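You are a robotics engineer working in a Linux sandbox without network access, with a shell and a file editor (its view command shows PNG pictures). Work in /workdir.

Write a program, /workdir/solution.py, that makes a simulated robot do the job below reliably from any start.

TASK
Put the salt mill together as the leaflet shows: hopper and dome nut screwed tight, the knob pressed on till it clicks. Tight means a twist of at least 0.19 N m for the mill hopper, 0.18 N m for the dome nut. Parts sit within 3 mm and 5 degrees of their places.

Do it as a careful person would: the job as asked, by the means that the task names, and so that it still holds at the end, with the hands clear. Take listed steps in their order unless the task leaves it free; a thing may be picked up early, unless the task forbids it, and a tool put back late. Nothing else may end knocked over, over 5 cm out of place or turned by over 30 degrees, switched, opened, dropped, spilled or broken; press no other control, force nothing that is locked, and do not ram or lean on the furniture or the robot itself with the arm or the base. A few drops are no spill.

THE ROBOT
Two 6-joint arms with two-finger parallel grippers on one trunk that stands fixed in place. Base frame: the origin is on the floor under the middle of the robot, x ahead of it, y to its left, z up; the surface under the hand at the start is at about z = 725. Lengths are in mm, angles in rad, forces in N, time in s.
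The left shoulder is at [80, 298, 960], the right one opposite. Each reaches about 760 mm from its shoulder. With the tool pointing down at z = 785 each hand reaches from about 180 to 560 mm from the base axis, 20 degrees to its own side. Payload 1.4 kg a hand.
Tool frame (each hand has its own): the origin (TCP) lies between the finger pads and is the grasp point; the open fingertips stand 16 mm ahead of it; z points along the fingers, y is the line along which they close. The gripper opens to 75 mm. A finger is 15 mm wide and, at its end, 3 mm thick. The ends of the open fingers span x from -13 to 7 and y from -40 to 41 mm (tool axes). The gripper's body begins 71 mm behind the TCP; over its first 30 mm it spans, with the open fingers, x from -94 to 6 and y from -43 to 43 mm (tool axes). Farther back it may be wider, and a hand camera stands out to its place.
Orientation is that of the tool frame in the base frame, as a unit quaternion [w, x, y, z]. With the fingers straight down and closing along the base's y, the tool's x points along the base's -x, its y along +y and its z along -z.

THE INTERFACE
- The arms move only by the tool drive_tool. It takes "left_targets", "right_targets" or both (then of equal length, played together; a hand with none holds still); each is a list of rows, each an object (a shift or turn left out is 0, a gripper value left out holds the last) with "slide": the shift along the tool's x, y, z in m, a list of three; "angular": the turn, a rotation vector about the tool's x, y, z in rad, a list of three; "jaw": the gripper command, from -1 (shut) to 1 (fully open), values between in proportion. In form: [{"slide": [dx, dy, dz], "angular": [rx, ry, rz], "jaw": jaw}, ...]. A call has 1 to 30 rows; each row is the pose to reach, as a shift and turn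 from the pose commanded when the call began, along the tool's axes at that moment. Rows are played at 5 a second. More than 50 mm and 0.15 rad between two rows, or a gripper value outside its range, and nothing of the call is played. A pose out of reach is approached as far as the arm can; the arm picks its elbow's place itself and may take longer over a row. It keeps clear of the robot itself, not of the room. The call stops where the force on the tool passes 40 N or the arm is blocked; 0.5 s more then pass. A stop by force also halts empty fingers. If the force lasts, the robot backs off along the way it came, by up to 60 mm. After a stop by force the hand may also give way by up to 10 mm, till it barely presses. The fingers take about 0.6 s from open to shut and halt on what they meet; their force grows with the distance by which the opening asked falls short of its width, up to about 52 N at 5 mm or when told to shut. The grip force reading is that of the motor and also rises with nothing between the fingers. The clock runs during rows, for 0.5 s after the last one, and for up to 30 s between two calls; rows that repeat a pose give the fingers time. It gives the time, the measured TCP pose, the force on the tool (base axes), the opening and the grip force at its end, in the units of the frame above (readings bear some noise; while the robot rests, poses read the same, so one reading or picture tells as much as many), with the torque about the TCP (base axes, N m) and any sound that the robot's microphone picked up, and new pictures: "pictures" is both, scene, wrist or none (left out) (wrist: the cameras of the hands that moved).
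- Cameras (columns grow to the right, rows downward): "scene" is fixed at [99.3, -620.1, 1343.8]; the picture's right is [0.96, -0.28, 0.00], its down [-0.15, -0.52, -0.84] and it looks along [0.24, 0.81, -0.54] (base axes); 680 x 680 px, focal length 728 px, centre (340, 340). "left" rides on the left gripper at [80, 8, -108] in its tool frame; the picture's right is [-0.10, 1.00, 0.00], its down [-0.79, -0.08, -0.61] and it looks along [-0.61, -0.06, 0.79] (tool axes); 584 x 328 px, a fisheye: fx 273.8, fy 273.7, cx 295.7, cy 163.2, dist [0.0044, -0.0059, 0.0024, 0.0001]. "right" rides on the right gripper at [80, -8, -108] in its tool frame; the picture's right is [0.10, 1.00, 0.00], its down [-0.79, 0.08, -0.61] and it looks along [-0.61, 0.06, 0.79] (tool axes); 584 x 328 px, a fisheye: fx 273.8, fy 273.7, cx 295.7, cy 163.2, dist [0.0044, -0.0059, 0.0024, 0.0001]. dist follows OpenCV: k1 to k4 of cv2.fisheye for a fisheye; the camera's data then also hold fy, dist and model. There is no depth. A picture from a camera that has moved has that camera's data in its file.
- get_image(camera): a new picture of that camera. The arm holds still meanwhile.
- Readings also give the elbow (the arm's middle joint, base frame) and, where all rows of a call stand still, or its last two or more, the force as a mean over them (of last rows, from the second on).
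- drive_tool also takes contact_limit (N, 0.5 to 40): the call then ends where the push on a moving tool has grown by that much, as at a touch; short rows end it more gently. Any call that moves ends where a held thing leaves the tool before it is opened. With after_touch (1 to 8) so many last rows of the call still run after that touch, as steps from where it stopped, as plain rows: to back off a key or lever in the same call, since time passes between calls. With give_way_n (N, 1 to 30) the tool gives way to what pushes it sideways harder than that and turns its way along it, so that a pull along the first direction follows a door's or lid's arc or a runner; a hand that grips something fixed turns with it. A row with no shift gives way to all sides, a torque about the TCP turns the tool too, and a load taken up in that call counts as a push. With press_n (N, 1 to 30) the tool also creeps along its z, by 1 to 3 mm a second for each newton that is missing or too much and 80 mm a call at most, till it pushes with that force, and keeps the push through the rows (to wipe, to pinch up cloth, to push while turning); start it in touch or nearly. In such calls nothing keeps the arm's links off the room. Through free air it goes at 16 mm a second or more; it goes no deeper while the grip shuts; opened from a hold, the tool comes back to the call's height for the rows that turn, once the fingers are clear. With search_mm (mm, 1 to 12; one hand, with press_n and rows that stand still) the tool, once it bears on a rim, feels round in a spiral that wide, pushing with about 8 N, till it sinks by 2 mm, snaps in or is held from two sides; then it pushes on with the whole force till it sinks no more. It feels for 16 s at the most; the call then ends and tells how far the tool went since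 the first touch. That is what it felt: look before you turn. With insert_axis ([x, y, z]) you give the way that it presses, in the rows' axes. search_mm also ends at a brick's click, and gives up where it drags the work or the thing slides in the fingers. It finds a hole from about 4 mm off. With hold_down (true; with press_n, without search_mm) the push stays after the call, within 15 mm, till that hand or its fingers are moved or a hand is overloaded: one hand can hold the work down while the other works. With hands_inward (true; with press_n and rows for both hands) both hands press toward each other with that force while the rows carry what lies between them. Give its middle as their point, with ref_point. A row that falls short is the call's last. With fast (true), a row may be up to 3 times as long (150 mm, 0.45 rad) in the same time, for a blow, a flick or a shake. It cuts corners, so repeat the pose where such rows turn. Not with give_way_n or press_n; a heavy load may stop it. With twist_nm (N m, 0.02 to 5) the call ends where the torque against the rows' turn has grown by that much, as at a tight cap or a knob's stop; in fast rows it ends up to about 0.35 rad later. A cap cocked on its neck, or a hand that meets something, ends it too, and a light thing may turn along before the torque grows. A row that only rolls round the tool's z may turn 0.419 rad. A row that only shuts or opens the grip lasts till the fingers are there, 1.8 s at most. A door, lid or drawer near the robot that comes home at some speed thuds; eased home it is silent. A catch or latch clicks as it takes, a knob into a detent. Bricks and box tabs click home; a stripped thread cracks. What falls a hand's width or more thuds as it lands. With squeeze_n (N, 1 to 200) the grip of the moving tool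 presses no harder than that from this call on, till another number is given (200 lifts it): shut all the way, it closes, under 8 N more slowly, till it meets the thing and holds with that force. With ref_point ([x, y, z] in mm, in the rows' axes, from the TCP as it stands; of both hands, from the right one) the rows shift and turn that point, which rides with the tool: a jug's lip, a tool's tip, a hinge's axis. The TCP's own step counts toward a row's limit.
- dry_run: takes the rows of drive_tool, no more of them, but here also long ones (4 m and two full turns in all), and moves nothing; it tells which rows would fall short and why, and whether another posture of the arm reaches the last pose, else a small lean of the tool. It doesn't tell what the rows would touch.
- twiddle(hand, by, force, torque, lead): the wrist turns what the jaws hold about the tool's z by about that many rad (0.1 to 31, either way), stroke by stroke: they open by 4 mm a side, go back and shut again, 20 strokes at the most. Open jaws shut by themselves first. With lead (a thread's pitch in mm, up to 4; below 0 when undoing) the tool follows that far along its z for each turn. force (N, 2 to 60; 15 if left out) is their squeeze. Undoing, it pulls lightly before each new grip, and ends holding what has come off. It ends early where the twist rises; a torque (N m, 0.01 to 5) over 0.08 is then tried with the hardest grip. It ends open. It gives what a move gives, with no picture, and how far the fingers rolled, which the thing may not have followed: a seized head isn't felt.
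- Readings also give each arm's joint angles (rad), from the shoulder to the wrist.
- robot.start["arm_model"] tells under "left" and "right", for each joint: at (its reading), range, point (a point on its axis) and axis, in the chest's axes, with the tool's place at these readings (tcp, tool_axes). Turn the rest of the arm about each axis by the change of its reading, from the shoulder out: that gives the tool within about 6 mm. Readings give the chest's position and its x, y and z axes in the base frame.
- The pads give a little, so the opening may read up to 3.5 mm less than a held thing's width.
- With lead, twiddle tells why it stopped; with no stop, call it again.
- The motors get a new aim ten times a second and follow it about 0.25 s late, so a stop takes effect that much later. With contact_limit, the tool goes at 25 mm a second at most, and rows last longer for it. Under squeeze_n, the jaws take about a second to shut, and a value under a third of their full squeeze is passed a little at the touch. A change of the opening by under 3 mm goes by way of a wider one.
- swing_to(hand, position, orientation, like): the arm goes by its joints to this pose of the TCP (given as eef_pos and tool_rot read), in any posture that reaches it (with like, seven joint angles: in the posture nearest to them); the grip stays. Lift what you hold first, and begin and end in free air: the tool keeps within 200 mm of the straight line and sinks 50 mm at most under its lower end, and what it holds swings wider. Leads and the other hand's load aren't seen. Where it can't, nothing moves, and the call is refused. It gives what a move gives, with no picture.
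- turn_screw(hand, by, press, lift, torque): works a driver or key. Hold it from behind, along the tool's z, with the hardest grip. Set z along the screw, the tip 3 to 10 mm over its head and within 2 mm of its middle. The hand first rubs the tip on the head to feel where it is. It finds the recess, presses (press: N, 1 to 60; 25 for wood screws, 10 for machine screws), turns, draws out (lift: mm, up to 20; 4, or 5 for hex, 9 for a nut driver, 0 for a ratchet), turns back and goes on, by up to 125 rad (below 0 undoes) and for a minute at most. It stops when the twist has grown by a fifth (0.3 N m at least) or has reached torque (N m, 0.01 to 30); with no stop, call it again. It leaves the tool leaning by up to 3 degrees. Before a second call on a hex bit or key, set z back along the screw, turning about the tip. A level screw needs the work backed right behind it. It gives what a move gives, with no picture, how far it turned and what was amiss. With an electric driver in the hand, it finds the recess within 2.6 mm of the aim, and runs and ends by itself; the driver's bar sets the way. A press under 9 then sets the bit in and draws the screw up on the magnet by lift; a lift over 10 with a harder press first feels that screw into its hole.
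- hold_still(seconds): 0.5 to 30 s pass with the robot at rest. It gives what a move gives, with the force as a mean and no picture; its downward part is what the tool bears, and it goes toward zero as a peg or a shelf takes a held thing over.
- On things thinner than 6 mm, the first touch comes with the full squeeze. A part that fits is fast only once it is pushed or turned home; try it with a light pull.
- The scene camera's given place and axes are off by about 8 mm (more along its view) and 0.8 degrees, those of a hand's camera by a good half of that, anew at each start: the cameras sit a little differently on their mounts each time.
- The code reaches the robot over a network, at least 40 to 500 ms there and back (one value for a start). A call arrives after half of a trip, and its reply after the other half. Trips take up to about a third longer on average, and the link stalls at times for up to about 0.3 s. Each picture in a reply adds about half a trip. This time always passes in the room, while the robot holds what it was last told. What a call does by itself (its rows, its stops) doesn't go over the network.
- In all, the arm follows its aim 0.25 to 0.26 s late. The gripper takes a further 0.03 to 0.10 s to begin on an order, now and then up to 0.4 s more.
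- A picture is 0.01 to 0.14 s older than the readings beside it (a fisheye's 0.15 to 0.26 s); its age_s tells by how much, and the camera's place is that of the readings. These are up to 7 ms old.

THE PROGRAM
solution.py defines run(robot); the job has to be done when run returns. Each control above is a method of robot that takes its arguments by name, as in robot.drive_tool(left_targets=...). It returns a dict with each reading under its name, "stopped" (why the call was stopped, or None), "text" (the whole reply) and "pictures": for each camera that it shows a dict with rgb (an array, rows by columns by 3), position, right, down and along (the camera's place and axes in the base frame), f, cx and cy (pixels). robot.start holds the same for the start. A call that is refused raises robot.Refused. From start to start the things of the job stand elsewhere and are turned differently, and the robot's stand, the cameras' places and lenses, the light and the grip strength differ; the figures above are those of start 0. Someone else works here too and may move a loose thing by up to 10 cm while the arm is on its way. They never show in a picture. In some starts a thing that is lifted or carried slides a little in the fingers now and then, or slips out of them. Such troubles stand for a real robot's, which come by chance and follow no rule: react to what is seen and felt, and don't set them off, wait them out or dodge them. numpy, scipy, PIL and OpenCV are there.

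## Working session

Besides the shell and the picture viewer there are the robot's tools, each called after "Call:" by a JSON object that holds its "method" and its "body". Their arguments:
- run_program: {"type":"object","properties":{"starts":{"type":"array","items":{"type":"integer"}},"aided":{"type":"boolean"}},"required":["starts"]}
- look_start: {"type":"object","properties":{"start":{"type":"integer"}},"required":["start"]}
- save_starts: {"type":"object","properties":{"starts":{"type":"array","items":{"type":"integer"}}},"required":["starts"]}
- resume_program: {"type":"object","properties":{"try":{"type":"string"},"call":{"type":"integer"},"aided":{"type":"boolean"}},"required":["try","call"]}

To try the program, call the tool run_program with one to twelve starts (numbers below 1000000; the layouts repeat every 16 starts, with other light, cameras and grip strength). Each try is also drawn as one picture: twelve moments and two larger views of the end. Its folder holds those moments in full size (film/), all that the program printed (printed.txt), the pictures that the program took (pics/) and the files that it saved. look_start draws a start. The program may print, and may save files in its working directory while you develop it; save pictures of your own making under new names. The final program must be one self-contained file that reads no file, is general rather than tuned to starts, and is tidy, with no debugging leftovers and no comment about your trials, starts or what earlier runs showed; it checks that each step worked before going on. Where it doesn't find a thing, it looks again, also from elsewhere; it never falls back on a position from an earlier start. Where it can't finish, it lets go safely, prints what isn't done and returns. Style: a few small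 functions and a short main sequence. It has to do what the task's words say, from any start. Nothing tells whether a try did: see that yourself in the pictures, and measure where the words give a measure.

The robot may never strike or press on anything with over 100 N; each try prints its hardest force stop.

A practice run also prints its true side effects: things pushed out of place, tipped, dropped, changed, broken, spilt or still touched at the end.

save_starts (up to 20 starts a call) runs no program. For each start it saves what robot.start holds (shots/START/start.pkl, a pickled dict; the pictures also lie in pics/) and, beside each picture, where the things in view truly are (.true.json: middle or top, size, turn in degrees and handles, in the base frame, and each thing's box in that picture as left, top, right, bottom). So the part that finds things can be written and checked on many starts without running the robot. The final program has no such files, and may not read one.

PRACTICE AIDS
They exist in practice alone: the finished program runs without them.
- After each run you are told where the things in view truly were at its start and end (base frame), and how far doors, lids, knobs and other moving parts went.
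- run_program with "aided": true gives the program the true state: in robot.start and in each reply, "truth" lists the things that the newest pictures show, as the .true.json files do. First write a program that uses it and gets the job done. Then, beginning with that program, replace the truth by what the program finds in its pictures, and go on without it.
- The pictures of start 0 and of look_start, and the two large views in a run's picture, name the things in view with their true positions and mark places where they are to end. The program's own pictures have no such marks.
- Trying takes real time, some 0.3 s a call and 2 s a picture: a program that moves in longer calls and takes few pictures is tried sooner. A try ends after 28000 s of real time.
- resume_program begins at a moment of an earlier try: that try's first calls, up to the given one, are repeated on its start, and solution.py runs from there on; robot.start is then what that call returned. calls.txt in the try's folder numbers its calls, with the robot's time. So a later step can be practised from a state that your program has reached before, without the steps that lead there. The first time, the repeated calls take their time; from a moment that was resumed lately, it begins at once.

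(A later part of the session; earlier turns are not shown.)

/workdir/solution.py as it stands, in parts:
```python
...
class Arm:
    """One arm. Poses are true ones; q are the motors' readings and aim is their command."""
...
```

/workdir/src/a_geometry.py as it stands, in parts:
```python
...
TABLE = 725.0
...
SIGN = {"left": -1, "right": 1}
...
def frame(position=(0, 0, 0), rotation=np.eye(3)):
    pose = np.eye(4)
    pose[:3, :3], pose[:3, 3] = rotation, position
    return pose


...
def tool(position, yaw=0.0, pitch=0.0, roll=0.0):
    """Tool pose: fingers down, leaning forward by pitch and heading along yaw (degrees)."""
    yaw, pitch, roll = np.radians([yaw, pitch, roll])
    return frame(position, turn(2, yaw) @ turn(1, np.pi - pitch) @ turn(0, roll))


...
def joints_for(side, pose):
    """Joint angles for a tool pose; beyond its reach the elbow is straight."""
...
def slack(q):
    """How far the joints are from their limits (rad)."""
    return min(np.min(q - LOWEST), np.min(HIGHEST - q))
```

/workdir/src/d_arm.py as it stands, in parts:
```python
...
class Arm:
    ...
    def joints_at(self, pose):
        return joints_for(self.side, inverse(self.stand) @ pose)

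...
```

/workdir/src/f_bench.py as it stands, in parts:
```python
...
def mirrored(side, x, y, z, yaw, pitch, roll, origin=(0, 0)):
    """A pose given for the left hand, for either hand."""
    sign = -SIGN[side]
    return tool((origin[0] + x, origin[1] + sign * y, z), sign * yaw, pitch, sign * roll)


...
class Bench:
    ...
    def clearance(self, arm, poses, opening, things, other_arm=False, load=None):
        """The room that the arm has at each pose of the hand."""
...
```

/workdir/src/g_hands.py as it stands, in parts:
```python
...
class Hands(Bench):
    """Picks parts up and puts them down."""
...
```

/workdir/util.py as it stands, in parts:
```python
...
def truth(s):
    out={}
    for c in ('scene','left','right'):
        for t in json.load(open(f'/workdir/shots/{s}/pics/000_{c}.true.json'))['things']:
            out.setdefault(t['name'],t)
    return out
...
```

```bash
cd /workdir; cat src/e_find.py src/f_bench.py
```

```text
# ---------------------------------------------------------------- finding things on the table

CELL, MARGIN = 1.5, 90


class Plan:
    """The edges that several views agree on, as maps seen from above, one for each height."""

    def __init__(self, views, low, high):
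        self.views, self.maps = views, {}
        self.grid = np.stack(np.meshgrid(*[np.arange(a, b, CELL) for a, b in zip(low, high)], indexing="ij"), -1)

    def edges_at(self, height):
        if height not in self.maps:
            points = np.dstack([self.grid, np.full(self.grid.shape[:2], TABLE + height)])[::4, ::4]
            size = np.array(points.shape[1::-1]) * 4
            stretch = lambda coarse: cv2.warpAffine(coarse.astype(np.float32), np.eye(2, 3) * 4, size, borderMode=cv2.BORDER_REPLICATE)
            total, weights = 0, 0.3
            for view in self.views:
                pixels, offset = stretch(view.pixels(points)), view.pose[:3, 3] - points
                weight = stretch(offset[..., 2] * 300 ** 2 / np.linalg.norm(offset, axis=2) ** 3).clip(0, 2)
                weight *= cv2.remap(view.free, pixels, None, cv2.INTER_NEAREST)
                tones = cv2.remap(view.tones, pixels, None, cv2.INTER_LINEAR)
                slope = cv2.Sobel(tones, -1, 0, 1) + 1j * cv2.Sobel(tones, -1, 1, 0)
                total = total + weight * (slope ** 2).sum(2) / ((np.abs(slope) ** 2).sum(2) + 9)
                weights = weights + weight
            self.maps[height] = [np.pad(cv2.GaussianBlur(part / weights, (0, 0), 0.8), MARGIN) for part in (total.real, total.imag)]
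        return self.maps[height]

    def candidates(self, shape, poses, count):
        """The likeliest places of a shape that rests on the table in one of the given poses."""
        best, which = np.zeros(self.grid.shape[:2], np.float32), np.zeros(self.grid.shape[:2], int)
        for k, pose in enumerate(poses):
            starts, ends = edges_of(shape, pose, np.array([9.0, 5, 3000]), 4.5)
            points, along = (starts + ends) / 2, (ends - starts) @ [1, 1j, 0]
            seen = (np.abs(along) > 1.5) & (distance_to([(shape, pose)], points + SIGHT_LINE * UP) > -0.6).all(0)
            seen &= distance_to([(shape, pose)], points + 9 * UP) > 0.5
            score = np.zeros_like(best)
            for point, way in zip(points[seen], -(along[seen] / np.abs(along[seen])) ** 2):
                i, j = np.round(point[:2] / CELL).astype(int) + MARGIN
                for edges, factor in zip(self.edges_at(5 * round(point[2] / 5)), (way.real, way.imag)):
                    cv2.scaleAdd(edges[i:i + score.shape[0], j:j + score.shape[1]], factor, score, score)
            score /= seen.sum()
            which[score > best] = k
            best = np.maximum(best, score)
        peaks = np.argwhere((best == cv2.dilate(best, np.ones((13, 13)))) & (best > 0))
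        peaks = peaks[np.argsort(-best[tuple(peaks.T)])[:count]]
        return [(best[i, j], moved(poses[which[i, j]], (*self.grid[i, j], TABLE))) for i, j in peaks]

    def discolour(self, shape, pose, views):
        """A penalty for a colour that is not the shape's."""
        if shape.tint is None:
            return 0
        table = np.dstack([self.grid, np.full(self.grid.shape[:2], TABLE)])[::12, ::12].reshape(-1, 3)
        tints = [view.colour(apply(pose, shape.inside)) - view.colour(table[view.sees(table)]) for view in views]
        return max(0, np.linalg.norm(np.median(tints, 0) - shape.tint) - 0.2)


# ---------------------------------------------------------------- the bench: where things are, and ways between them

# What stands around the work, from the foot of the mill's base: leaflet, shelf, bottles and the neighbouring tables.
SURROUNDINGS = Shape(Hull([(x, y, z) for x, z in ((86, 0), (170, 212), (280, 0)) for y in (-265, 245)]),
                     box((105, 600), (-310, 900), (278, 700)), box((-117, 280), (303, 470), (0, 208)),
                     box((-190, 280), (370, 900), (0, 60)), box((-260, 400), (-800, -288), (-50, 16)),
                     box((-200, 400), (-800, -335), (0, 62)))
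TRUNK = Shape(box((-150, 105), (-150, 150), (0, 1400)))
TABLE_LOW, TABLE_HIGH = np.array([-235, -280]), np.array([85, 300])
YAWS = {"base": range(-24, 25, 4), "drawer": range(0, 360, 6), "crank": range(0, 360, 5), "spindle rest": range(0, 90, 6)}
FIRST_LOOKS = ((330, 260, 990, -45, 20, 15), (340, 150, 985, 20, 35, 0), (330, 30, 975, 0, 12, 10),
               (320, 60, 1040, -25, 30, 10), (330, 170, 965, -5, -5, 0))
CLOSER_LOOKS = ((-170, 170, 900, 0, 0, 0), (-180, 30, 890, -15, 5, 10), (-70, 60, 910, -35, 25, 0),
                (-120, 120, 880, 25, 40, -10), (-50, 190, 920, -10, 22, 15), (-110, 180, 900, -70, 15, 0))

# Balls (x, y, z, radius) that fill a finger and the rest of the hand, in the tool's frame.
FINGER_BALLS = np.array([(x, r, z, r) for z, r, xs in ((14.5, 1.7, (5.5, -2)), (6, 3, (4, -8)), (-4, 4, (3, -6, -15)),
                         (-18, 6, (1, -12, -25)), (-35, 9.5, (-2, -20, -40)), (-50, 13, (-6, -30, -55, -80))) for x in xs])
HAND_BALLS = np.array([(x, y, -75, 20) for x in (-14, -44, -74) for y in (-27, 0, 27)] + [(-88, 0, -94, 20)]
                      + [(-44, 0, z, 33) for z in (-110, -140, -170)] + [(x, 0, -123, 11) for x in (5, 30, 55)]
                      + [(90, y, -120, 19) for y in (-9, 9)])
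LINK_BALLS = [(3, (x, 0, z), 37) for x, z in ((-80, 74), (-50, 74), (-60, 35), (0, 0))] + [
    (2, (-60, 0, z), 40) for z in (50, 100, 150, 200)] + [(2, (0, 0, 0), 55)]


def mirrored(side, x, y, z, yaw, pitch, roll, origin=(0, 0)):
    """A pose given for the left hand, for either hand."""
    sign = -SIGN[side]
    return tool((origin[0] + x, origin[1] + sign * y, z), sign * yaw, pitch, sign * roll)


def balls_of(frames, opening):
    """An arm as balls, the fingers' first."""
    hand = np.vstack([(FINGER_BALLS + [0, opening / 2, 0, 0]) * [1, sign, 1, 1] for sign in (-1, 1)] + [HAND_BALLS])
    return np.vstack([np.c_[apply(frames[6], hand[:, :3]), hand[:, 3]]]
                     + [np.r_[apply(frames[link], centre), radius] for link, centre, radius in LINK_BALLS])


def clearest(views, shape, pose):
    points = apply(pose, shape.inside)
    return sorted(views, key=lambda view: -view.sees(points).mean() / np.linalg.norm(view.pose[:3, 3] - pose[:3, 3]))[:6]


class Bench:
    """What the robot knows of the table, and its ways of looking and moving there."""

    def __init__(self, robot):
        self.arms = {side: Arm(robot, side) for side in SIGN}
        self.poses, self.room = {}, [(TRUNK, np.eye(4))]
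        self.sight = self.origin = None

    def things(self, *but):
        return [(SHAPES[name], pose) for name, pose in self.poses.items() if name not in but]

    def other(self, arm):
        return self.arms["left" if arm.side == "right" else "right"]

    def clearance(self, arm, poses, opening, things, other_arm=False, load=None):
        """The room that the arm has at each pose of the hand."""
        postures = [arm.frames(np.clip(arm.joints_at(pose), LOWEST - 0.1, HIGHEST + 0.1)) for pose in poses]
        balls = np.array([balls_of(frames, opening) for frames in postures])
        room = distance_to(things + self.room, balls[..., :3], 80)
        body = slice(2 * len(FINGER_BALLS), None)
        room[:, body] = np.minimum(room[:, body], balls[:, body, 2] - TABLE)
        if other_arm:
            other = self.other(arm)
            theirs = balls_of(other.frames(other.joints), other.opening)
            room = np.minimum(room, (cdist(balls[..., :3].reshape(-1, 3), theirs[:, :3]) - theirs[:, 3] - 10).min(1).reshape(room.shape))
        room = (room - balls[..., 3]).min(1)
        if load is not None:
            carried = np.array([apply(frames[6], load) for frames in postures])
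            room = np.minimum(room, distance_to(things + self.room, carried, 40).min(1) - 2)
        return room

    def travel(self, arm, goal, opening=None):
        """Moves the hand to goal by the clearest of several ways up, over and down."""
        load = apply(arm.grip, SHAPES[arm.held].inside) if arm.held else None
        start, ways = arm.pose, []
        for rise, pull in product((0, 40, 90, 150), (0, 90)):
            top = max(start[2, 3], goal[2, 3]) + rise
            corners = [start] + [moved(pose, (-pull, 0, top - pose[2, 3])) for pose in (start, goal)] + [goal]
            for way in [corners] + [[start, goal]] * (rise + pull == 0):
                poses = [pose for a, b in zip(way, way[1:]) for pose in between(a, b, 28)]
                room = self.clearance(arm, poses, max(opening or 0, arm.opening), self.things(), True, load)
                strain = sum(max(0, -slack(arm.joints_at(pose))) for pose in poses)
                ways.append(((np.maximum(28 - room, 0) ** 2).sum() + 3 * len(poses) + 300 * strain, room, poses))
        _, room, poses = min(ways, key=lambda way: way[0])
        if room.min() < min(-3, room[0] - 3):
            raise Trouble("no free way")
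        slow_end = between(poses[-2], poses[-1], 10) if len(poses) > 1 else poses
        arm.follow(poses[:-1] + slow_end, opening, rest=2)

    def park(self, arm):
        goal = mirrored(arm.side, 300, 350, 1020, 0, 10, 0)
        if np.linalg.norm(goal - arm.pose) > 40:
            self.travel(arm, goal)

    def look(self, arm):
        view = self.sight.locate(arm.picture())
        arm.errors, arm.play = self.sight.errors[arm.side], view.play
        return view

    def pictures_from(self, looks, origin=(0, 0)):
        views = []
        for arm in self.arms.values():
            self.park(self.other(arm))
            for look in looks:
                self.travel(arm, mirrored(arm.side, *look, origin), 75)
                views.append(arm.picture())
        return views

    def calibrate(self, views):
        self.sight = Sight(views)
        for arm in self.arms.values():
            arm.errors = self.sight.errors[arm.side]

    def level(self, views):
        """Corrects the robot's stand so that the things found have their feet on the table."""
        feet = np.array([pose[:3, 3] for name, pose in self.poses.items() if name != "spindle"])
        middle = feet.mean(0)
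        slope = np.linalg.lstsq(feet[:, :2] - middle[:2], feet[:, 2] - middle[2], rcond=None)[0]
        change = frame((*middle[:2], TABLE), rot([-slope[1], slope[0], 0])) @ frame(-middle)
        self.poses = {name: upright(apply(change, pose[:3, 3]), heading(pose)) for name, pose in self.poses.items()}
        self.sight.points = apply(change, self.sight.points)
        for item in views + list(self.arms.values()):
            item.stand = change @ item.stand
        for view in views:
            view.place(self.sight.errors[view.side])

    def find_base(self, views):
        self.calibrate(views)
        if not self.find("base", Plan(views, (300, -200), (720, 300))):
            raise Trouble("the base was not found")
        self.level(views)

    def survey(self):
        """Calibrates both arms by sight, and finds the base and then all other things."""
        views = self.pictures_from(FIRST_LOOKS)
        self.find_base(views)
        self.origin = self.poses["base"][:2, 3]
        self.room.append((SURROUNDINGS, frame((*self.origin, TABLE))))
        views += self.pictures_from(CLOSER_LOOKS, self.origin)
        self.find_base(views)
        plan = Plan(views, self.origin + TABLE_LOW, self.origin + TABLE_HIGH)
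        for name in list(SHAPES)[1:]:
            self.find(name, plan)
        self.level(views)

    def find(self, name, plan):
        """Seeks a thing in a plan of the table, by its edges and its colour."""
        shape, others, found = SHAPES[name], self.things(name), []
        if name == "spindle":
            candidates = [(0.5, moved(self.poses["spindle rest"], 6 * UP))]
        else:
            candidates = [(score, pose) for score, pose in plan.candidates(shape, [upright((0, 0, 0), yaw) for yaw in np.radians(YAWS.get(name, [0]))], 8)
                          if distance_to(others, apply(pose, shape.inside), -99).min() > 0]
        for score, pose in candidates[:3]:
            if found and score < 0.6 * candidates[0][0]:
                break
            views = clearest(plan.views, shape, pose)
            motion, quality = fit([(shape, pose)], views, np.r_[2, 2, 2, 0, 0, 0.04 * (name in YAWS)], others, pose[:3, 3])
            found.append((quality + score / 2 - plan.discolour(shape, motion @ pose, views), motion @ pose))
        score, pose = max(found, key=lambda pair: pair[0], default=(0, None))
        if score > 0.45:
            self.poses[name] = pose
        return score > 0.45

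    def measure(self, names, views, shift=3.0, height=1.2, lean=0.0, spin=0.05, along=()):
        """Corrects the pose of things, as one body, from views; things named in along go with them. Tells if they are there."""
        spread = np.r_[shift, shift, height, lean, lean, spin * (names[0] in YAWS)]
        motion, quality = fit([(SHAPES[name], self.poses[name]) for name in names], views, spread,
                              self.things(*names) + self.loads(), self.poses[names[0]][:3, 3])
        self.note("measure", names, views, motion, quality)
        if quality > 0.2:
            self.poses.update({name: motion @ self.poses[name] for name in {*names, *along}})
        return quality > 0.2

    def loads(self):
        return [(SHAPES[arm.held], arm.pose @ arm.grip) for arm in self.arms.values() if arm.held]

    def measure_grip(self, arm, views, shift=1.5, lean=0.03):
        """Corrects the pose of the held part in the hand; tells if it is there."""
        hand = views[0].hand
        spread = np.r_[shift, 0.8, shift, 0.008, lean, 0.03 * (arm.held in YAWS)]
        motion, quality = fit([(SHAPES[arm.held], hand @ arm.grip)], views, spread, self.things(), apply(hand, (0, 0, 10)),
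                              turn(2, np.radians(tool_angles(hand)[0])))
        self.note("grip", [arm.held], views, motion, quality)
        if quality > 0.15:
            arm.grip = inverse(hand) @ motion @ hand @ arm.grip
        return quality > 0.15
```

```bash
cd /workdir; cat src/g_hands.py; cat t2.py; cat util.py
```

```text
# ---------------------------------------------------------------- picking up and putting down

Grip = namedtuple("Grip", "point width opening lift yaws pitches")
ANY, PITCHES = range(0, 360, 15), (20, 27, 34, 41)

# Where the fingertips hold each part, its width there, the opening to come with, the hand's way up and its headings.
GRIPS = {
    "base": Grip((0, 0, 73), 47.4, 68, 30, ANY, PITCHES),
    "drawer": Grip((-22, 0, 22), 56, 75, 40, (0, 180), (27, 34)),
    "burr ring": Grip((0, 0, 10.5), 35.4, 55, 32, ANY, PITCHES),
    "spindle": Grip((0, 0, 52), 12, 36, 35, ANY, PITCHES),
    "hopper": Grip((0, 0, 34), 57.4, 75, 40, ANY, PITCHES),
    "lid": Grip((0, 0, 12.5), 26, 46, 32, ANY, PITCHES),
    "collar": Grip((0, 0, 2.5), 33.2, 53, 30, ANY, PITCHES),
    "crank": Grip((0, 0, 2.5), 24.4, 44, 35, (-40, -20, 0, 20, 40, 140, 160, 180, 200, 220), PITCHES),
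    "dome nut": Grip((0, 0, 3), 26.2, 46, 35, ANY, PITCHES),
    "knob": Grip((0, 0, 13), 29.6, 50, 40, ANY, PITCHES),
}
FINGERTIP = np.array([1.5, 0, 16])
Choice = namedtuple("Choice", "cost arm grasp goal")


def grasp_of(name, yaw, pitch):
    """The hand's pose in the part's frame."""
    return tool(GRIPS[name].point, yaw, pitch) @ frame(-FINGERTIP)


def spun(pose, yaws):
    return [pose @ upright((0, 0, 0), yaw) for yaw in np.radians(yaws)]


class Hands(Bench):
    """Picks parts up and puts them down."""

    def awkwardness(self, arm, name, hand, rise, known):
        """The cost of having the hand at a pose and rise mm above it; over 50 it cannot be done."""
        key = (arm.side, rise, *np.round(hand[:3], 1).ravel() + 0.0)
        if key not in known:
            poses = [hand, moved(hand, rise * UP)]
            joints = [arm.joints_at(pose) for pose in poses]
            free = min(map(slack, joints))
            room = self.clearance(arm, poses, GRIPS[name].opening, self.things(name)).min() if free > 0 else 0
            known[key] = 99 if room < 2 else ((max(0, 16 - room) / 5) ** 2 + (max(0, 0.3 - free) / 0.15) ** 2
                                              + (joints[0][5] / 1.3) ** 2 + ((tool_angles(hand)[1] - 18) / 20) ** 2)
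        return known[key]

    def choose(self, name, start, goals, hover=30, known=None):
        """The best arm and grasp for bringing a part from start to one of the goals."""
        grip, known, best = GRIPS[name], {} if known is None else known, Choice(50, None, None, None)
        for arm, yaw, pitch in product(self.arms.values(), grip.yaws, grip.pitches):
            grasp = grasp_of(name, yaw, pitch)
            cost = self.awkwardness(arm, name, start @ grasp, grip.lift, known)
            for goal in goals if cost < best.cost else ():
                total = cost + self.awkwardness(arm, name, moved(goal, 14 * UP) @ grasp, hover - 14, known)
                if total < best.cost:
                    best = Choice(total, arm, grasp, goal)
        return best

    def free_spots(self, name, keep_free=()):
        """A few free places on the table for a part, the nearer the better."""
        shape, here = SHAPES[name], self.poses[name][:3, 3]
        low, high = self.origin + TABLE_LOW, self.origin + TABLE_HIGH
        spots = np.array(list(product(np.arange(low[0], high[0], 12), np.arange(low[1], high[1], 12), [TABLE])))
        room = distance_to(self.things(name) + self.room + list(keep_free), spots + 4 * UP, 150)
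        room = np.minimum(room, np.minimum(spots[:, :2] - low, high - spots[:, :2]).min(1) + 12) - shape.half[:2].max()
        merit, chosen = np.minimum(room, 45) - 0.05 * np.linalg.norm(spots - here, axis=1), []
        while len(chosen) < 5 and room[merit.argmax()] > 12:
            chosen.append(spots[merit.argmax()])
            merit[np.linalg.norm(spots - chosen[-1], axis=1) < 50] = -999
        return [upright(spot) @ frame(-shape.middle * [1, 1, 0]) for spot in chosen]

    def search(self, name):
        """Finds a part that is not where it was thought to be."""
        raise Trouble(f"the {name} was not found")

    def pick(self, name, choice):
        """Grips a part that stands on the table."""
        arm, grip = choice.arm, GRIPS[name]
        self.park(self.other(arm))
        self.travel(arm, moved(self.poses[name] @ choice.grasp, grip.lift * UP), grip.opening)
        if not self.measure([name], [self.look(arm)]):
            self.search(name)
            raise Trouble(f"the {name} had been moved")
        hand = self.poses[name] @ choice.grasp
        arm.go(moved(hand, 6 * UP), 12)
        arm.go(hand, 4)
        arm.settle(hand, FINGERTIP, 1.2, 1.5, 5)
        arm.jaws(0)
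        if not grip.width - 4.5 < arm.opening < grip.width + 2:
            arm.jaws(grip.opening)
            arm.rise(grip.lift)
            raise Trouble(f"the fingers missed the {name}")
        arm.held, arm.grip = name, inverse(arm.pose) @ self.poses.pop(name)
        arm.grip[1, 3] -= apply(arm.grip, grip.point)[1]
        self.measure_grip(arm, [self.look(arm)], lean=0.005)

    def let_go(self, arm, rise=30):
        name = arm.held
        self.poses[name], arm.held = arm.pose @ arm.grip, None
        arm.drive([np.clip(arm.aim, arm.q - FRICTION / 2, arm.q + FRICTION / 2)])
        arm.jaws(min(75, arm.opening + 16))
        arm.rise(rise)
        return name

    def put_down(self, arm, goal):
        """Stands the held part on the table."""
        self.travel(arm, moved(goal, 22 * UP) @ inverse(arm.grip))
        arm.go(moved(goal, -1.5 * UP) @ inverse(arm.grip), 6)
        name = self.let_go(arm, GRIPS[arm.held].lift)
        self.poses[name] = upright((*self.poses[name][:2, 3], TABLE), heading(self.poses[name]) * (name in YAWS))
        self.measure([name], [self.look(arm)])

    def set_aside(self, name, keep_free=(), then=()):
        """Moves a part to a free place; with then, to one from which it can be brought to one of those goals."""
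        known, options, middle = {}, [], frame(SHAPES[name].middle * [1, 1, 0])
        for spot in self.free_spots(name, keep_free):
            for goal in spun(spot @ middle, range(0, 360, 30)):
                goal = goal @ inverse(middle)
                choice = self.choose(name, self.poses[name], [goal], known=known)
                further = self.choose(name, goal, then, known=known).cost if then and choice.arm else 0
                options.append((choice.cost + further, choice))
            if min(cost for cost, _ in options) < 5:
                break
        cost, choice = min(options, key=lambda option: option[0], default=(99, None))
        if choice is None or choice.arm is None:
            raise Trouble(f"there is no way to move the {name}")
        self.pick(name, choice)
        choice.arm.rise(25)
        self.put_down(choice.arm, choice.goal)

    def clear(self, zone, but):
        """Sets aside the parts that stand in a zone."""
        for name in self.standing_in(zone, but):
            self.set_aside(name, zone)

    def standing_in(self, zone, but):
        return [name for name, pose in self.poses.items()
                if name not in but and distance_to(zone, apply(pose, SHAPES[name].inside)).min() < 0]

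    def fetch(self, name, goals, hover, keep_free=()):
        """Picks a part up so that it can be brought to one of the goals; returns the arm and that goal."""
        choice = self.choose(name, self.poses[name], goals, hover)
        if choice.cost > 14:
            self.set_aside(name, keep_free, [moved(goal, (hover - 30) * UP) for goal in goals])
            choice = self.choose(name, self.poses[name], goals, hover)
        if choice.arm is None:
            raise Trouble(f"the {name} is out of reach")
        self.pick(name, choice)
        choice.arm.rise(25, 6)
        return choice.arm, choice.goal
from core import *
def fake_arm(side):
    a=Arm.__new__(Arm); a.side=side; a.stand=np.eye(4); a.errors=USUAL_ERRORS; a.play=np.zeros(6); a.lag=np.zeros(6); a.held=None; a.opening=75; a.q=joints_for(side,mirrored(side,300,350,1020,0,10,0)); return a
def desc(c,start): return '-' if c.arm is None else '%s%.0f(%.0f>%.0f,p%.0f)'%(c.arm.side[0],c.cost,*[tool_angles(p@c.grasp)[0] for p in (start,c.goal)],tool_angles(c.grasp)[1])
for s in range(16):
    T=true_poses(truth(s)); b=Hands.__new__(Hands); b.poses=T; b.arms={s:fake_arm(s) for s in SIGN}; b.origin=T['base'][:2,3]
    if 'spindle rest' not in T: T['spindle']=upright((*(b.origin+[0,200]),731))
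    b.room=[(TRUNK,np.eye(4)),(SURROUNDINGS,frame((*b.origin,TABLE)))]; t=time.time()
    print(s,b.origin,end=' ')
    print('drawer',desc(b.choose('drawer',T['drawer'],[T['base']@frame((-90,0,10))]),T['drawer']),end=' '); del T['drawer']
    M=upright((min(b.origin[0]-40,455),np.clip(b.origin[1],-20,20),725))
    print('base',desc(b.choose('base',T['base'],[M]),T['base']),end=' '); T['base']=M
    for n,z,h in (('burr ring',70,30),('spindle',60,45),('hopper',70,125),('lid',120,75),('collar',147,48),('crank',156,40),('dome nut',166,30),('knob',161,30)):
        G=spun(M@frame((0,-70*(n=='knob'),z)),[-90] if n=='crank' else ANY)
        if n not in YAWS: T[n]=upright(T[n][:3,3])
        c=b.choose(n,T[n],G,h); print(n[:4],desc(c,T[n]),end=' '); T[n]=G[0]
    print('%.0fs'%(time.time()-t))
import pickle, json, numpy as np, cv2
def load(s): return pickle.load(open(f'/workdir/shots/{s}/start.pkl','rb'))
def truth(s):
    out={}
    for c in ('scene','left','right'):
        for t in json.load(open(f'/workdir/shots/{s}/pics/000_{c}.true.json'))['things']:
            out.setdefault(t['name'],t)
    return out
def save(name,rgb,z=1):
    if z!=1: rgb=cv2.resize(rgb,None,fx=z,fy=z,interpolation=cv2.INTER_CUBIC)
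    cv2.imwrite(f'/workdir/v/{name}.png',rgb[...,::-1])
def camR(p): return np.array([p['right'],p['down'],p['along']],float).T
def proj(p,X,R=None,t=None):
    R=camR(p) if R is None else R; t=np.array(p['position']) if t is None else t
    c=(np.asarray(X,float)-t)@R
    if p.get('model')=='fisheye':
        r=np.hypot(c[...,0],c[...,1]); th=np.arctan2(r,c[...,2]); k=p['dist']
        d=th*(1+k[0]*th**2+k[1]*th**4+k[2]*th**6+k[3]*th**8)/np.maximum(r,1e-9)
        return np.stack([p['f']*c[...,0]*d+p['cx'],p['fy']*c[...,1]*d+p['cy']],-1)
    return np.stack([p['f']*c[...,0]/c[...,2]+p['cx'],p['f']*c[...,1]/c[...,2]+p['cy']],-1)
def ray(p,uv,R=None):
    R=camR(p) if R is None else R
    uv=np.asarray(uv,float)
    x=(uv[...,0]-p['cx'])/p['f']; y=(uv[...,1]-p['cy'])/p.get('fy',p['f'])
    if p.get('model')=='fisheye':
        d=np.hypot(x,y); th=d.copy(); k=p['dist']
        for _ in range(5): th=d/(1+k[0]*th**2+k[1]*th**4+k[2]*th**6+k[3]*th**8)
        s=np.sin(th)/np.maximum(d,1e-9); c=np.stack([x*s,y*s,np.cos(th)],-1)
    else:
        c=np.stack([x,y,np.ones_like(x)],-1); c/=np.linalg.norm(c,axis=-1,keepdims=True)
    return c@R.T
def hit(p,uv,z):
    d=ray(p,uv); o=np.array(p['position']); return o+d*((z-o[2])/d[...,2:3])
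def plot(name,panels,cols=3,w=450,h=330):
    ims=[]
    for title,series in panels:
        im=np.full((h,w,3),255,np.uint8)
        xs=np.concatenate([s[0] for s in series]); ys=np.concatenate([s[1] for s in series])
        x0,x1,y0,y1=xs.min(),xs.max()+1e-9,ys.min(),ys.max()+1e-9
        for k,s in enumerate(series):
            P=np.stack([15+(np.array(s[0])-x0)/(x1-x0)*(w-30),h-15-(np.array(s[1])-y0)/(y1-y0)*(h-45)],1).astype(np.int32)
            col=[(200,0,0),(0,0,220),(0,150,0),(200,130,0),(150,0,150),(0,150,150)][k%6]
            if len(s)<3: cv2.polylines(im,[P],False,col,1)
            for p in P: cv2.circle(im,tuple(int(v) for v in p),2,col,-1)
        cv2.putText(im,f'{title} x[{x0:.3g},{x1:.3g}] y[{y0:.3g},{y1:.3g}]',(5,15),0,0.45,(0,0,0))
        cv2.rectangle(im,(0,0),(w-1,h-1),(150,150,150)); ims.append(im)
    while len(ims)%cols: ims.append(np.full((h,w,3),255,np.uint8))
    save(name,np.vstack([np.hstack(ims[i:i+cols]) for i in range(0,len(ims),cols)]))
def grid(name,ims,cols=2,z=1):
    ims=list(ims)
    while len(ims)%cols: ims.append(np.zeros_like(ims[0]))
    save(name,np.vstack([np.hstack(ims[i:i+cols]) for i in range(0,len(ims),cols)]),z)
```

View /workdir/start0/pics/000_scene.png

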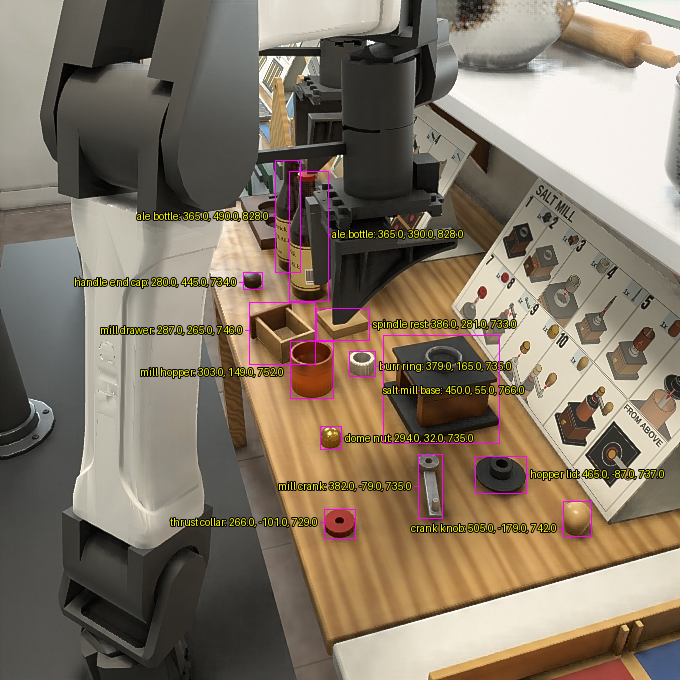

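```bash
cd /workdir; ls v runs runs/009_start0 | head -100; cat dev/x1.py; python3 -c "
from util import *
for k,v in truth(0).items(): print(v)
"
```

```text
runs:
002_start10
003_start0
004_start0
004_start3
005_start0
005_start3
006_start0
007_start0
008_start0
009_start0
009_start6
009_start9

runs/009_start0:
calls.txt
film
film.png
log.pkl
pics
printed.txt
solution.py

v:
a.png
leaf10.png
leaf3.png
sc0.png
sc1.png
sc2.png
sc3.png
wr.png
def main(robot):
    print(os.getcwd(), os.path.exists('/workdir/G0.pkl'))
    arms={s:Arm(robot,s) for s in SIGN}
    B=np.array([t for t in robot.start['truth'] if t['name']=='salt mill base'][0]['centre'],float) if any(t['name']=='salt mill base' for t in robot.start['truth']) else None
    def park(a): a.go(tool((300,-350*SIGN[a.side],1010),0,10),30)
    def snap(a,tag):
        robot.get_image(camera=a.side); robot.note(tag,side=a.side,opening=a.opening,q=a.q,aim=a.aim)
    for a in arms.values(): park(a)
    for a in arms.values():
        s=-SIGN[a.side]
        for x,y,z,yaw,pitch,roll in ((330,260,990,-45,20,15),(340,150,985,20,35,0),(330,30,975,0,12,10),(320,60,1040,-25,30,10),(330,170,965,-5,-5,0)):
            a.follow(between(a.pose,tool((x,s*y,z),s*yaw,pitch,s*roll),30),rest=2); snap(a,'p1')
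        park(a)
    B=np.array(robot.truth['salt mill base']['centre'],float)
    for a in arms.values():
        s=-SIGN[a.side]
        a.go(tool((B[0]-150,B[1]+s*170,985),0,15),30)
        for x,y,z,yaw,pitch,roll in ((-170,170,900,0,0,0),(-180,30,890,-15,5,10),(-70,60,910,-35,25,0),(-120,120,880,25,40,-10),(-50,190,920,-10,22,15),(-110,180,900,-70,15,0)):
            p=tool((B[0]+x,B[1]+s*y,z),s*yaw,pitch,s*roll)
            a.follow(between(a.pose,p,30),rest=2); snap(a,'p2')
        rng=np.random.default_rng(1)
        for k in range(12):
            g=tool((min(B[0]-50,430)+rng.normal()*12,rng.normal()*20,rng.uniform(890,940)),-s*rng.uniform(20,55),rng.uniform(20,30))
            q0=a.q; tr=a.go(moved(g,(0,0,25))); robot.note('go',side=a.side,q=a.q,aim=a.aim,travel=tr)
            tr=a.go(g,8); e0=a.pose[:3,3]-g[:3,3]; robot.note('go',side=a.side,q=a.q,aim=a.aim,travel=tr); n=len(robot.calls)
            ok=a.settle(g,(0,0,15)); n=len(robot.calls)-n
            p0=a.pose; tr=a.go(moved(p0,(0,0,-5)),3); e1=a.pose[:3,3]-p0[:3,3]; tr=a.go(moved(p0,(0,0,-15)),3); e2=a.pose[:3,3]-p0[:3,3]
            robot.note('settle',side=a.side,e0=e0,ok=ok,n=n,e1=e1,e2=e2)
        a.go(tool((B[0]-150,B[1]+s*170,985),0,15),30)
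        park(a)
{'name': 'mill drawer', 'centre': [287.0, 265.0, 746.0], 'size': [70.0, 103.0, 42.0], 'yaw': -164.0, 'tilt': 0, 'foot_top_z': [725.0, 767.0], 'box': [249, 302, 315, 364]}
{'name': 'burr ring', 'centre': [379.0, 165.0, 735.0], 'size': [36.0, 36.0, 20.0], 'yaw': -90.0, 'tilt': 0, 'foot_top_z': [725.0, 745.0], 'box': [349, 351, 375, 376]}
{'name': 'mill spindle', 'centre': [386.0, 281.0, 791.0], 'size': [24.0, 24.0, 121.0], 'yaw': -80.0, 'tilt': 0, 'foot_top_z': [731.0, 852.0]}
{'name': 'hopper lid', 'centre': [465.0, -87.0, 737.0], 'size': [58.0, 58.0, 24.0], 'yaw': -145.0, 'tilt': 0, 'foot_top_z': [725.0, 749.0], 'box': [475, 456, 526, 493]}
{'name': 'thrust collar', 'centre': [266.0, -101.0, 729.0], 'size': [34.0, 34.0, 9.0], 'yaw': 71.0, 'tilt': 0, 'foot_top_z': [725.0, 734.0], 'box': [324, 509, 355, 538]}
{'name': 'mill crank', 'centre': [382.0, -79.0, 735.0], 'size': [90.0, 25.0, 20.0], 'yaw': -107.0, 'tilt': 0, 'foot_top_z': [725.0, 745.0], 'box': [418, 454, 442, 518]}
{'name': 'mill hopper', 'centre': [303.0, 149.0, 752.0], 'size': [58.0, 58.0, 55.0], 'yaw': 112.0, 'tilt': 0, 'foot_top_z': [725.0, 780.0], 'box': [290, 341, 333, 398]}
{'name': 'dome nut', 'centre': [294.0, 32.0, 735.0], 'size': [26.0, 26.0, 20.0], 'yaw': -20.0, 'tilt': 0, 'foot_top_z': [725.0, 745.0], 'box': [320, 426, 341, 449]}
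{'name': 'crank knob', 'centre': [505.0, -179.0, 742.0], 'size': [29.0, 29.0, 34.0], 'yaw': -73.0, 'tilt': 0, 'foot_top_z': [725.0, 759.0], 'box': [563, 501, 591, 536]}
{'name': 'ale bottle', 'centre': [365.0, 390.0, 828.0], 'size': [60.0, 60.0, 206.0], 'yaw': -104.0, 'tilt': 0, 'foot_top_z': [725.0, 931.0], 'box': [289, 171, 328, 301]}
{'name': 'spindle rest', 'centre': [386.0, 281.0, 733.0], 'size': [60.0, 60.0, 16.0], 'yaw': -80.0, 'tilt': 0, 'foot_top_z': [725.0, 741.0], 'box': [316, 308, 369, 340]}
{'name': 'handle end cap', 'centre': [280.0, 445.0, 734.0], 'size': [30.0, 30.0, 19.0], 'yaw': -90.0, 'tilt': 0, 'foot_top_z': [725.0, 744.0], 'box': [243, 272, 262, 289]}
{'name': 'salt mill base', 'centre': [450.0, 55.0, 766.0], 'size': [116.0, 116.0, 82.0], 'yaw': -90.0, 'tilt': 0, 'foot_top_z': [725.0, 807.0], 'box': [383, 335, 499, 443]}
```

View /workdir/v/leaf10.png

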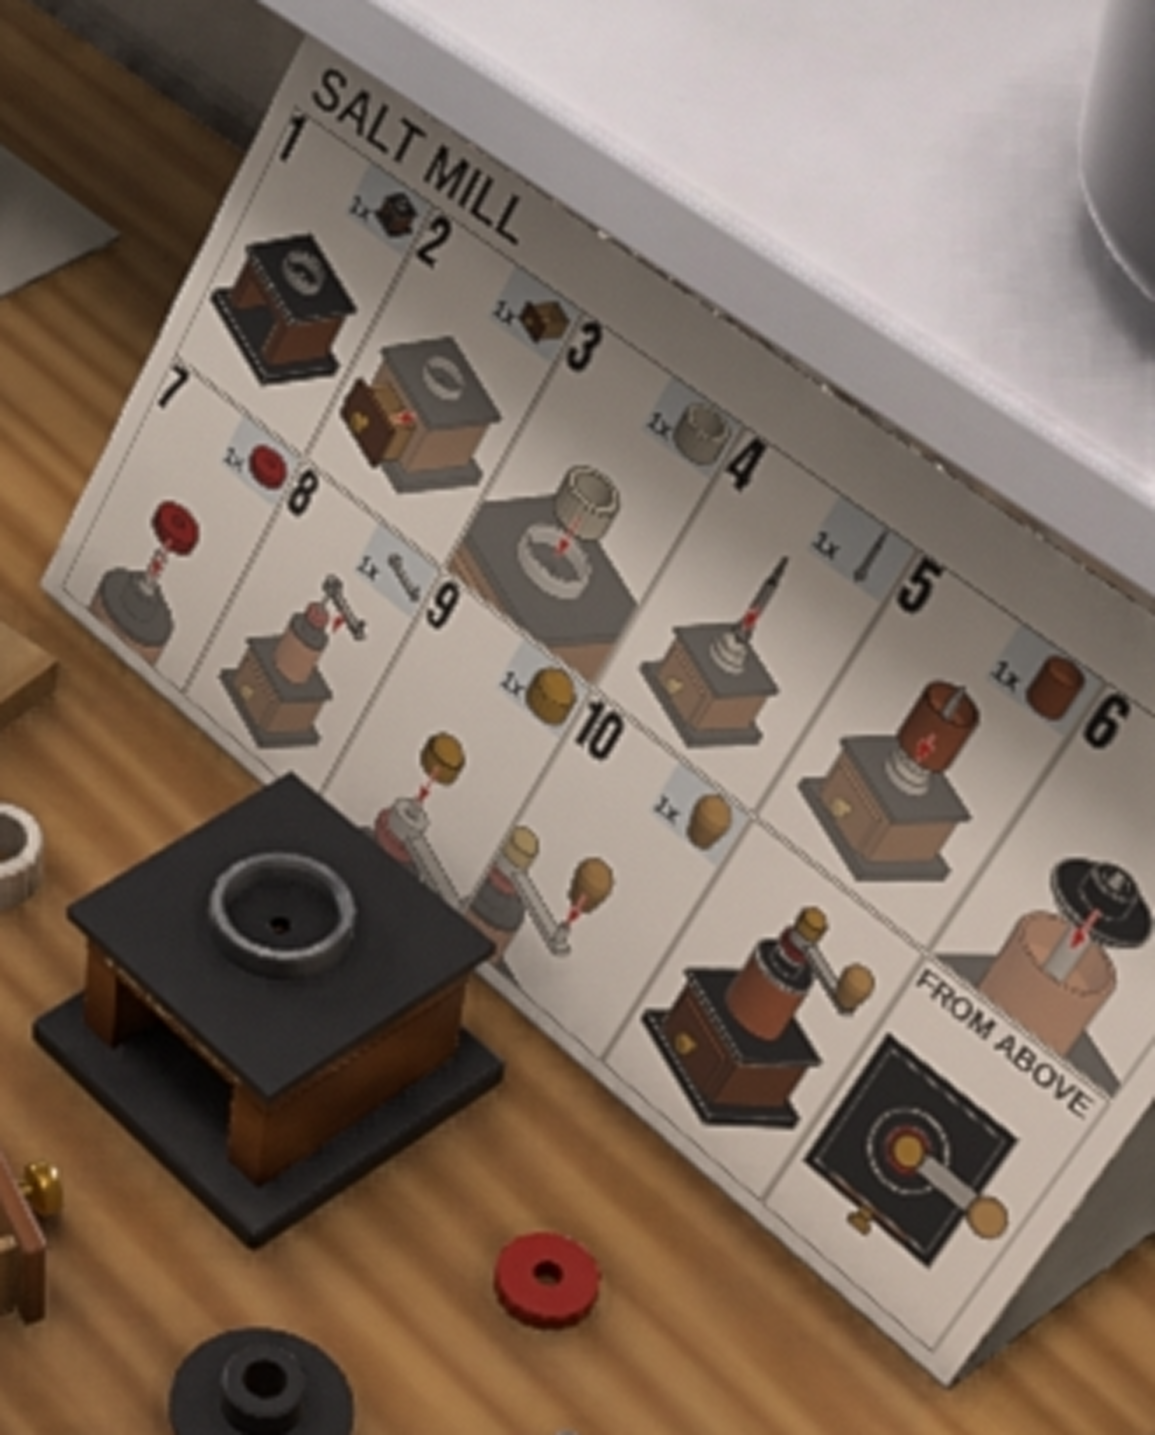

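```bash
cd /workdir; cat runs/008_start0/printed.txt | head -60; cat runs/008_start0/calls.txt | tail -30; sed -n '/^def main/,$p' runs/008_start0/solution.py
```

```text
right  t 1.9 cmd [ 250. -250. 1000.] err [-1.6  1.2  0. ] [-0.24  0.81 -1.72] F [3.6 1.7 2.7] w 75.1 stop None
left  t 3.8 cmd [330. 120. 930.] err [-6.   1.1 -2.5] [0.43 2.52 0.65] F [ 4.4 -2.9  1.7] w 75.2 stop None
left  t 6.0 cmd [440.  57. 860.] err [-8.7 -0.6  4.3] [-0.26  0.52  0.15] F [-5.8  2.6 -1.6] w 75.2 stop None
left  t 8.2 cmd [443.  56. 812.] err [ 0.5 -4.9 10.6] [-0.97 -0.85  0.1 ] F [-0.5 -0.8  2.2] w 75.2 stop None
left  t 10.3 cmd [443.  56. 812.] err [ 1.3 -4.1 10.4] [-0.86 -0.88  0.12] F [-1.2 -0.2  3.6] w 45.9 stop None
[([450.0, 55.0, 766.0], -90.0, 0)]
left  t 12.4 cmd [426.  50. 822.] err [15.7 -1.1  1.3] [-1.32 -1.87 -0.18] F [8.  0.1 1. ] w 45.9 stop None
[([450.0, 55.0, 766.0], -90.0, 0)]
left  t 14.3 cmd [409.  44. 822.] err [27.3  5.8  1.4] [-1.12 -3.5   2.34] F [11.4  0.6 -0.9] w 45.9 stop None
[([446.0, 58.0, 766.0], -87.0, 0)]
left  t 16.2 cmd [392.  38. 822.] err [37.4 11.1  3.6] [-0.34 -5.35  3.97] F [11.2  0.2 -1.1] w 45.9 stop None
[([443.0, 59.0, 769.0], -85.0, 2)]
left  t 18.1 cmd [375.  32. 822.] err [45.1 15.5  6.9] [ 1.17 -7.32  4.65] F [11.5  2.6 -1.5] w 45.9 stop None
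[([438.0, 59.0, 773.0], -85.0, 7)]
left  t 20.2 cmd [358.  26. 822.] err [46.4 12.8  8.1] [ 1.8  -8.48  4.09] F [10.5  1.3  0.9] w 45.9 stop None
[([421.0, 49.0, 774.0], -85.0, 8)]
left  t 22.0 cmd [341.  20. 822.] err [36.3  3.7  4. ] [-0.24 -5.88  3.29] F [ 9.  -0.7 -2. ] w 45.9 stop None
[([391.0, 34.0, 769.0], -85.0, 3)]
left  t 24.0 cmd [324.  14. 822.] err [35.3  2.5  2.8] [-0.61 -5.76  3.48] F [10.6 -3.3 -7.6] w 45.9 stop None
[([374.0, 27.0, 768.0], -85.0, 2)]
left  t 25.9 cmd [359.3  16.5 824.8] err [ 1.4  1.9 -2.4] [ 0.35 -1.55  3.13] F [-4.3  2.8 -3. ] w 45.9 stop None
[([370.0, 26.0, 766.0], -86.0, 0)]
left  t 28.4 cmd [359.3  16.5 824.8] err [-1.6  0.3 -0.7] [-0.05 -0.24  0.58] F [-3.8  3.3 -1. ] w 75.0 stop None
left  t 29.9 cmd [359.3  16.5 924.8] err [  2.   -2.9 -11.3] [ 0.02 -0.02  0.47] F [-0.3  0.  -1.9] w 75.0 stop None
[([370.0, 26.0, 766.0], -86.0, 0)]
1 1.9 s drive_tool
2 3.8 s drive_tool
3 6.0 s drive_tool
4 8.2 s drive_tool
5 10.3 s drive_tool
6 10.5 s get_image
7 12.4 s drive_tool
8 12.6 s get_image
9 14.3 s drive_tool
10 14.5 s get_image
11 16.2 s drive_tool
12 16.4 s get_image
13 18.1 s drive_tool
14 18.5 s get_image
15 20.2 s drive_tool
16 20.4 s get_image
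17 22.0 s drive_tool
18 22.3 s get_image
19 24.0 s drive_tool
20 24.2 s get_image
21 25.9 s drive_tool
22 26.1 s get_image
23 28.4 s drive_tool
24 29.9 s drive_tool
25 30.2 s get_image
```

```bash
cd /workdir; cat > t3.py <<'E'
from core import *
def fake_arm(side):
    a=Arm.__new__(Arm); a.side=side; a.stand=np.eye(4); a.errors=USUAL_ERRORS; a.play=np.zeros(6); a.lag=np.zeros(6); a.held=None; a.opening=75; a.q=joints_for(side,mirrored(side,300,350,1020,0,10,0)); return a
b=Hands.__new__(Hands); b.arms={s:fake_arm(s) for s in SIGN}
for x0,x,y in ((450,450,55),(450,450,-45),(500,500,5),(500,500,55),(500,500,105),(500,500,155),(550,550,5),(550,480,5),(600,480,5),(600,510,5)):
    b.room=[(TRUNK,np.eye(4)),(SURROUNDINGS,frame((x0,y,TABLE)))]
    print(x0,x,y)
    for side,a in b.arms.items():
      for pitch in (0,15,25):
        out=[]
        for z,dy in ((104,0),(170,0),(228,0),(200,-70)):
            ok=[]
            for yaw in range(-180,180,5):
                p=tool((x,y+dy,TABLE+z),yaw,pitch)@frame(-FINGERTIP)
                if slack(a.joints_at(p))>0.08 and b.clearance(a,[p],60,[]).min()>10: ok.append(yaw)
            out.append('%4d..%4d(%3d)'%(min(ok),max(ok),5*len(ok)) if ok else '      -        ')
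        print('   ',side[0],'%2d'%pitch,*out)
E
python3 t3.py
```

```text
450 450 55
    l  0 -145..-100( 50) -140..-120( 25)       -               -        
    l 15       -               -               -               -        
    l 25  -75..  70(150)  -75..  55(135)  -75..  35(115)  -80..  20(105)
    r  0  155.. 155(  5)       -               -               -        
    r 15  -10..  80( 95)       -               -               -        
    r 25  -30..  85(120)  -15..  85(105)   20..  65( 50)  -30..  80(115)
450 450 -45
    l  0 -155..-150( 10)       -               -               -        
    l 15  -75..  30(110)       -               -               -        
    l 25  -85..  40(130)  -85..  20(110)  -75.. -10( 70)       -        
    r  0  100.. 145( 50)  125.. 140( 20)       -          115.. 135( 25)
    r 15       -               -               -               -        
    r 25  -65..  75(145)  -50..  75(130)  -30..  75(110)  -60..  65(130)
500 500 5
    l  0       -               -               -               -        
    l 15       -               -               -               -        
    l 25  -75..  40(120)  -75..  20(100)  -55.. -15( 45)       -        
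    r  0       -               -               -               -        
    r 15       -               -               -               -        
    r 25  -35..  75(115)  -15..  75( 95)   35..  35(  5)  -35..  70(110)
500 500 55
    l  0 -140..-115( 30)       -               -               -        
    l 15       -               -               -               -        
    l 25  -70..  60(135)  -70..  40(115)  -70..  20( 95)  -60.. -10( 55)
    r  0       -               -               -               -        
    r 15       -               -               -               -        
    r 25    0..  80( 85)       -               -          -15..  75( 95)
500 500 105
    l  0 -135..-110( 30) -135..-135(  5)       -               -        
    l 15       -               -               -               -        
    l 25  -65..  65(135)  -65..  55(125)  -65..  35(105)  -75..  25(105)
    r  0       -               -               -               -        
    r 15       -               -               -               -        
    r 25       -               -               -               -        
500 500 155
    l  0 -130..-110( 25) -130..-110( 25)       -               -        
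    l 15       -               -               -               -        
    l 25  -60..  60(125)  -60..  60(125)  -60..  45(110)  -70..  40(115)
    r  0       -               -               -               -        
    r 15       -               -               -               -        
    r 25       -               -               -               -        
550 550 5
    l  0       -               -               -               -        
    l 15       -               -               -               -        
    l 25  -60..   0( 65)       -               -               -        
    r  0       -               -               -               -        
    r 15       -               -               -               -        
    r 25   10..  55( 50)       -               -            5..  45( 45)
550 480 5
    l  0 -145..  75( 40)       -               -               -        
    l 15 -115..  45(165)  -55.. -15( 45)       -               -        
    l 25 -120..  50(175) -100..  30(135)  -80..   5( 90)       -        
    r  0  -75.. 145( 20)       -               -               -        
    r 15  -40.. 110(155)       -               -          -20..  80(105)
    r 25  -45.. 115(165)  -25.. 100(130)    0..  70( 75)  -40.. 100(145)
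600 480 5
    l  0 -145..  75( 40)       -               -               -        
    l 15 -115..  45(165)  -55.. -15( 45)       -               -        
    l 25 -120..  50(175) -100..  30(135)  -80..   5( 90)       -        
    r  0  -75.. 145( 20)       -               -               -        
    r 15  -40.. 110(155)       -               -          -20..  80(105)
    r 25  -45.. 115(165)  -25.. 100(130)    0..  70( 75)  -40.. 100(145)
600 510 5
    l  0       -               -               -               -        
    l 15       -               -               -               -        
    l 25 -100..  30(135)  -80..  10( 95)       -               -        
    r  0       -               -               -               -        
    r 15       -               -               -               -        
    r 25  -25..  95(125)   -5..  75( 85)       -          -30..  85(120)
```

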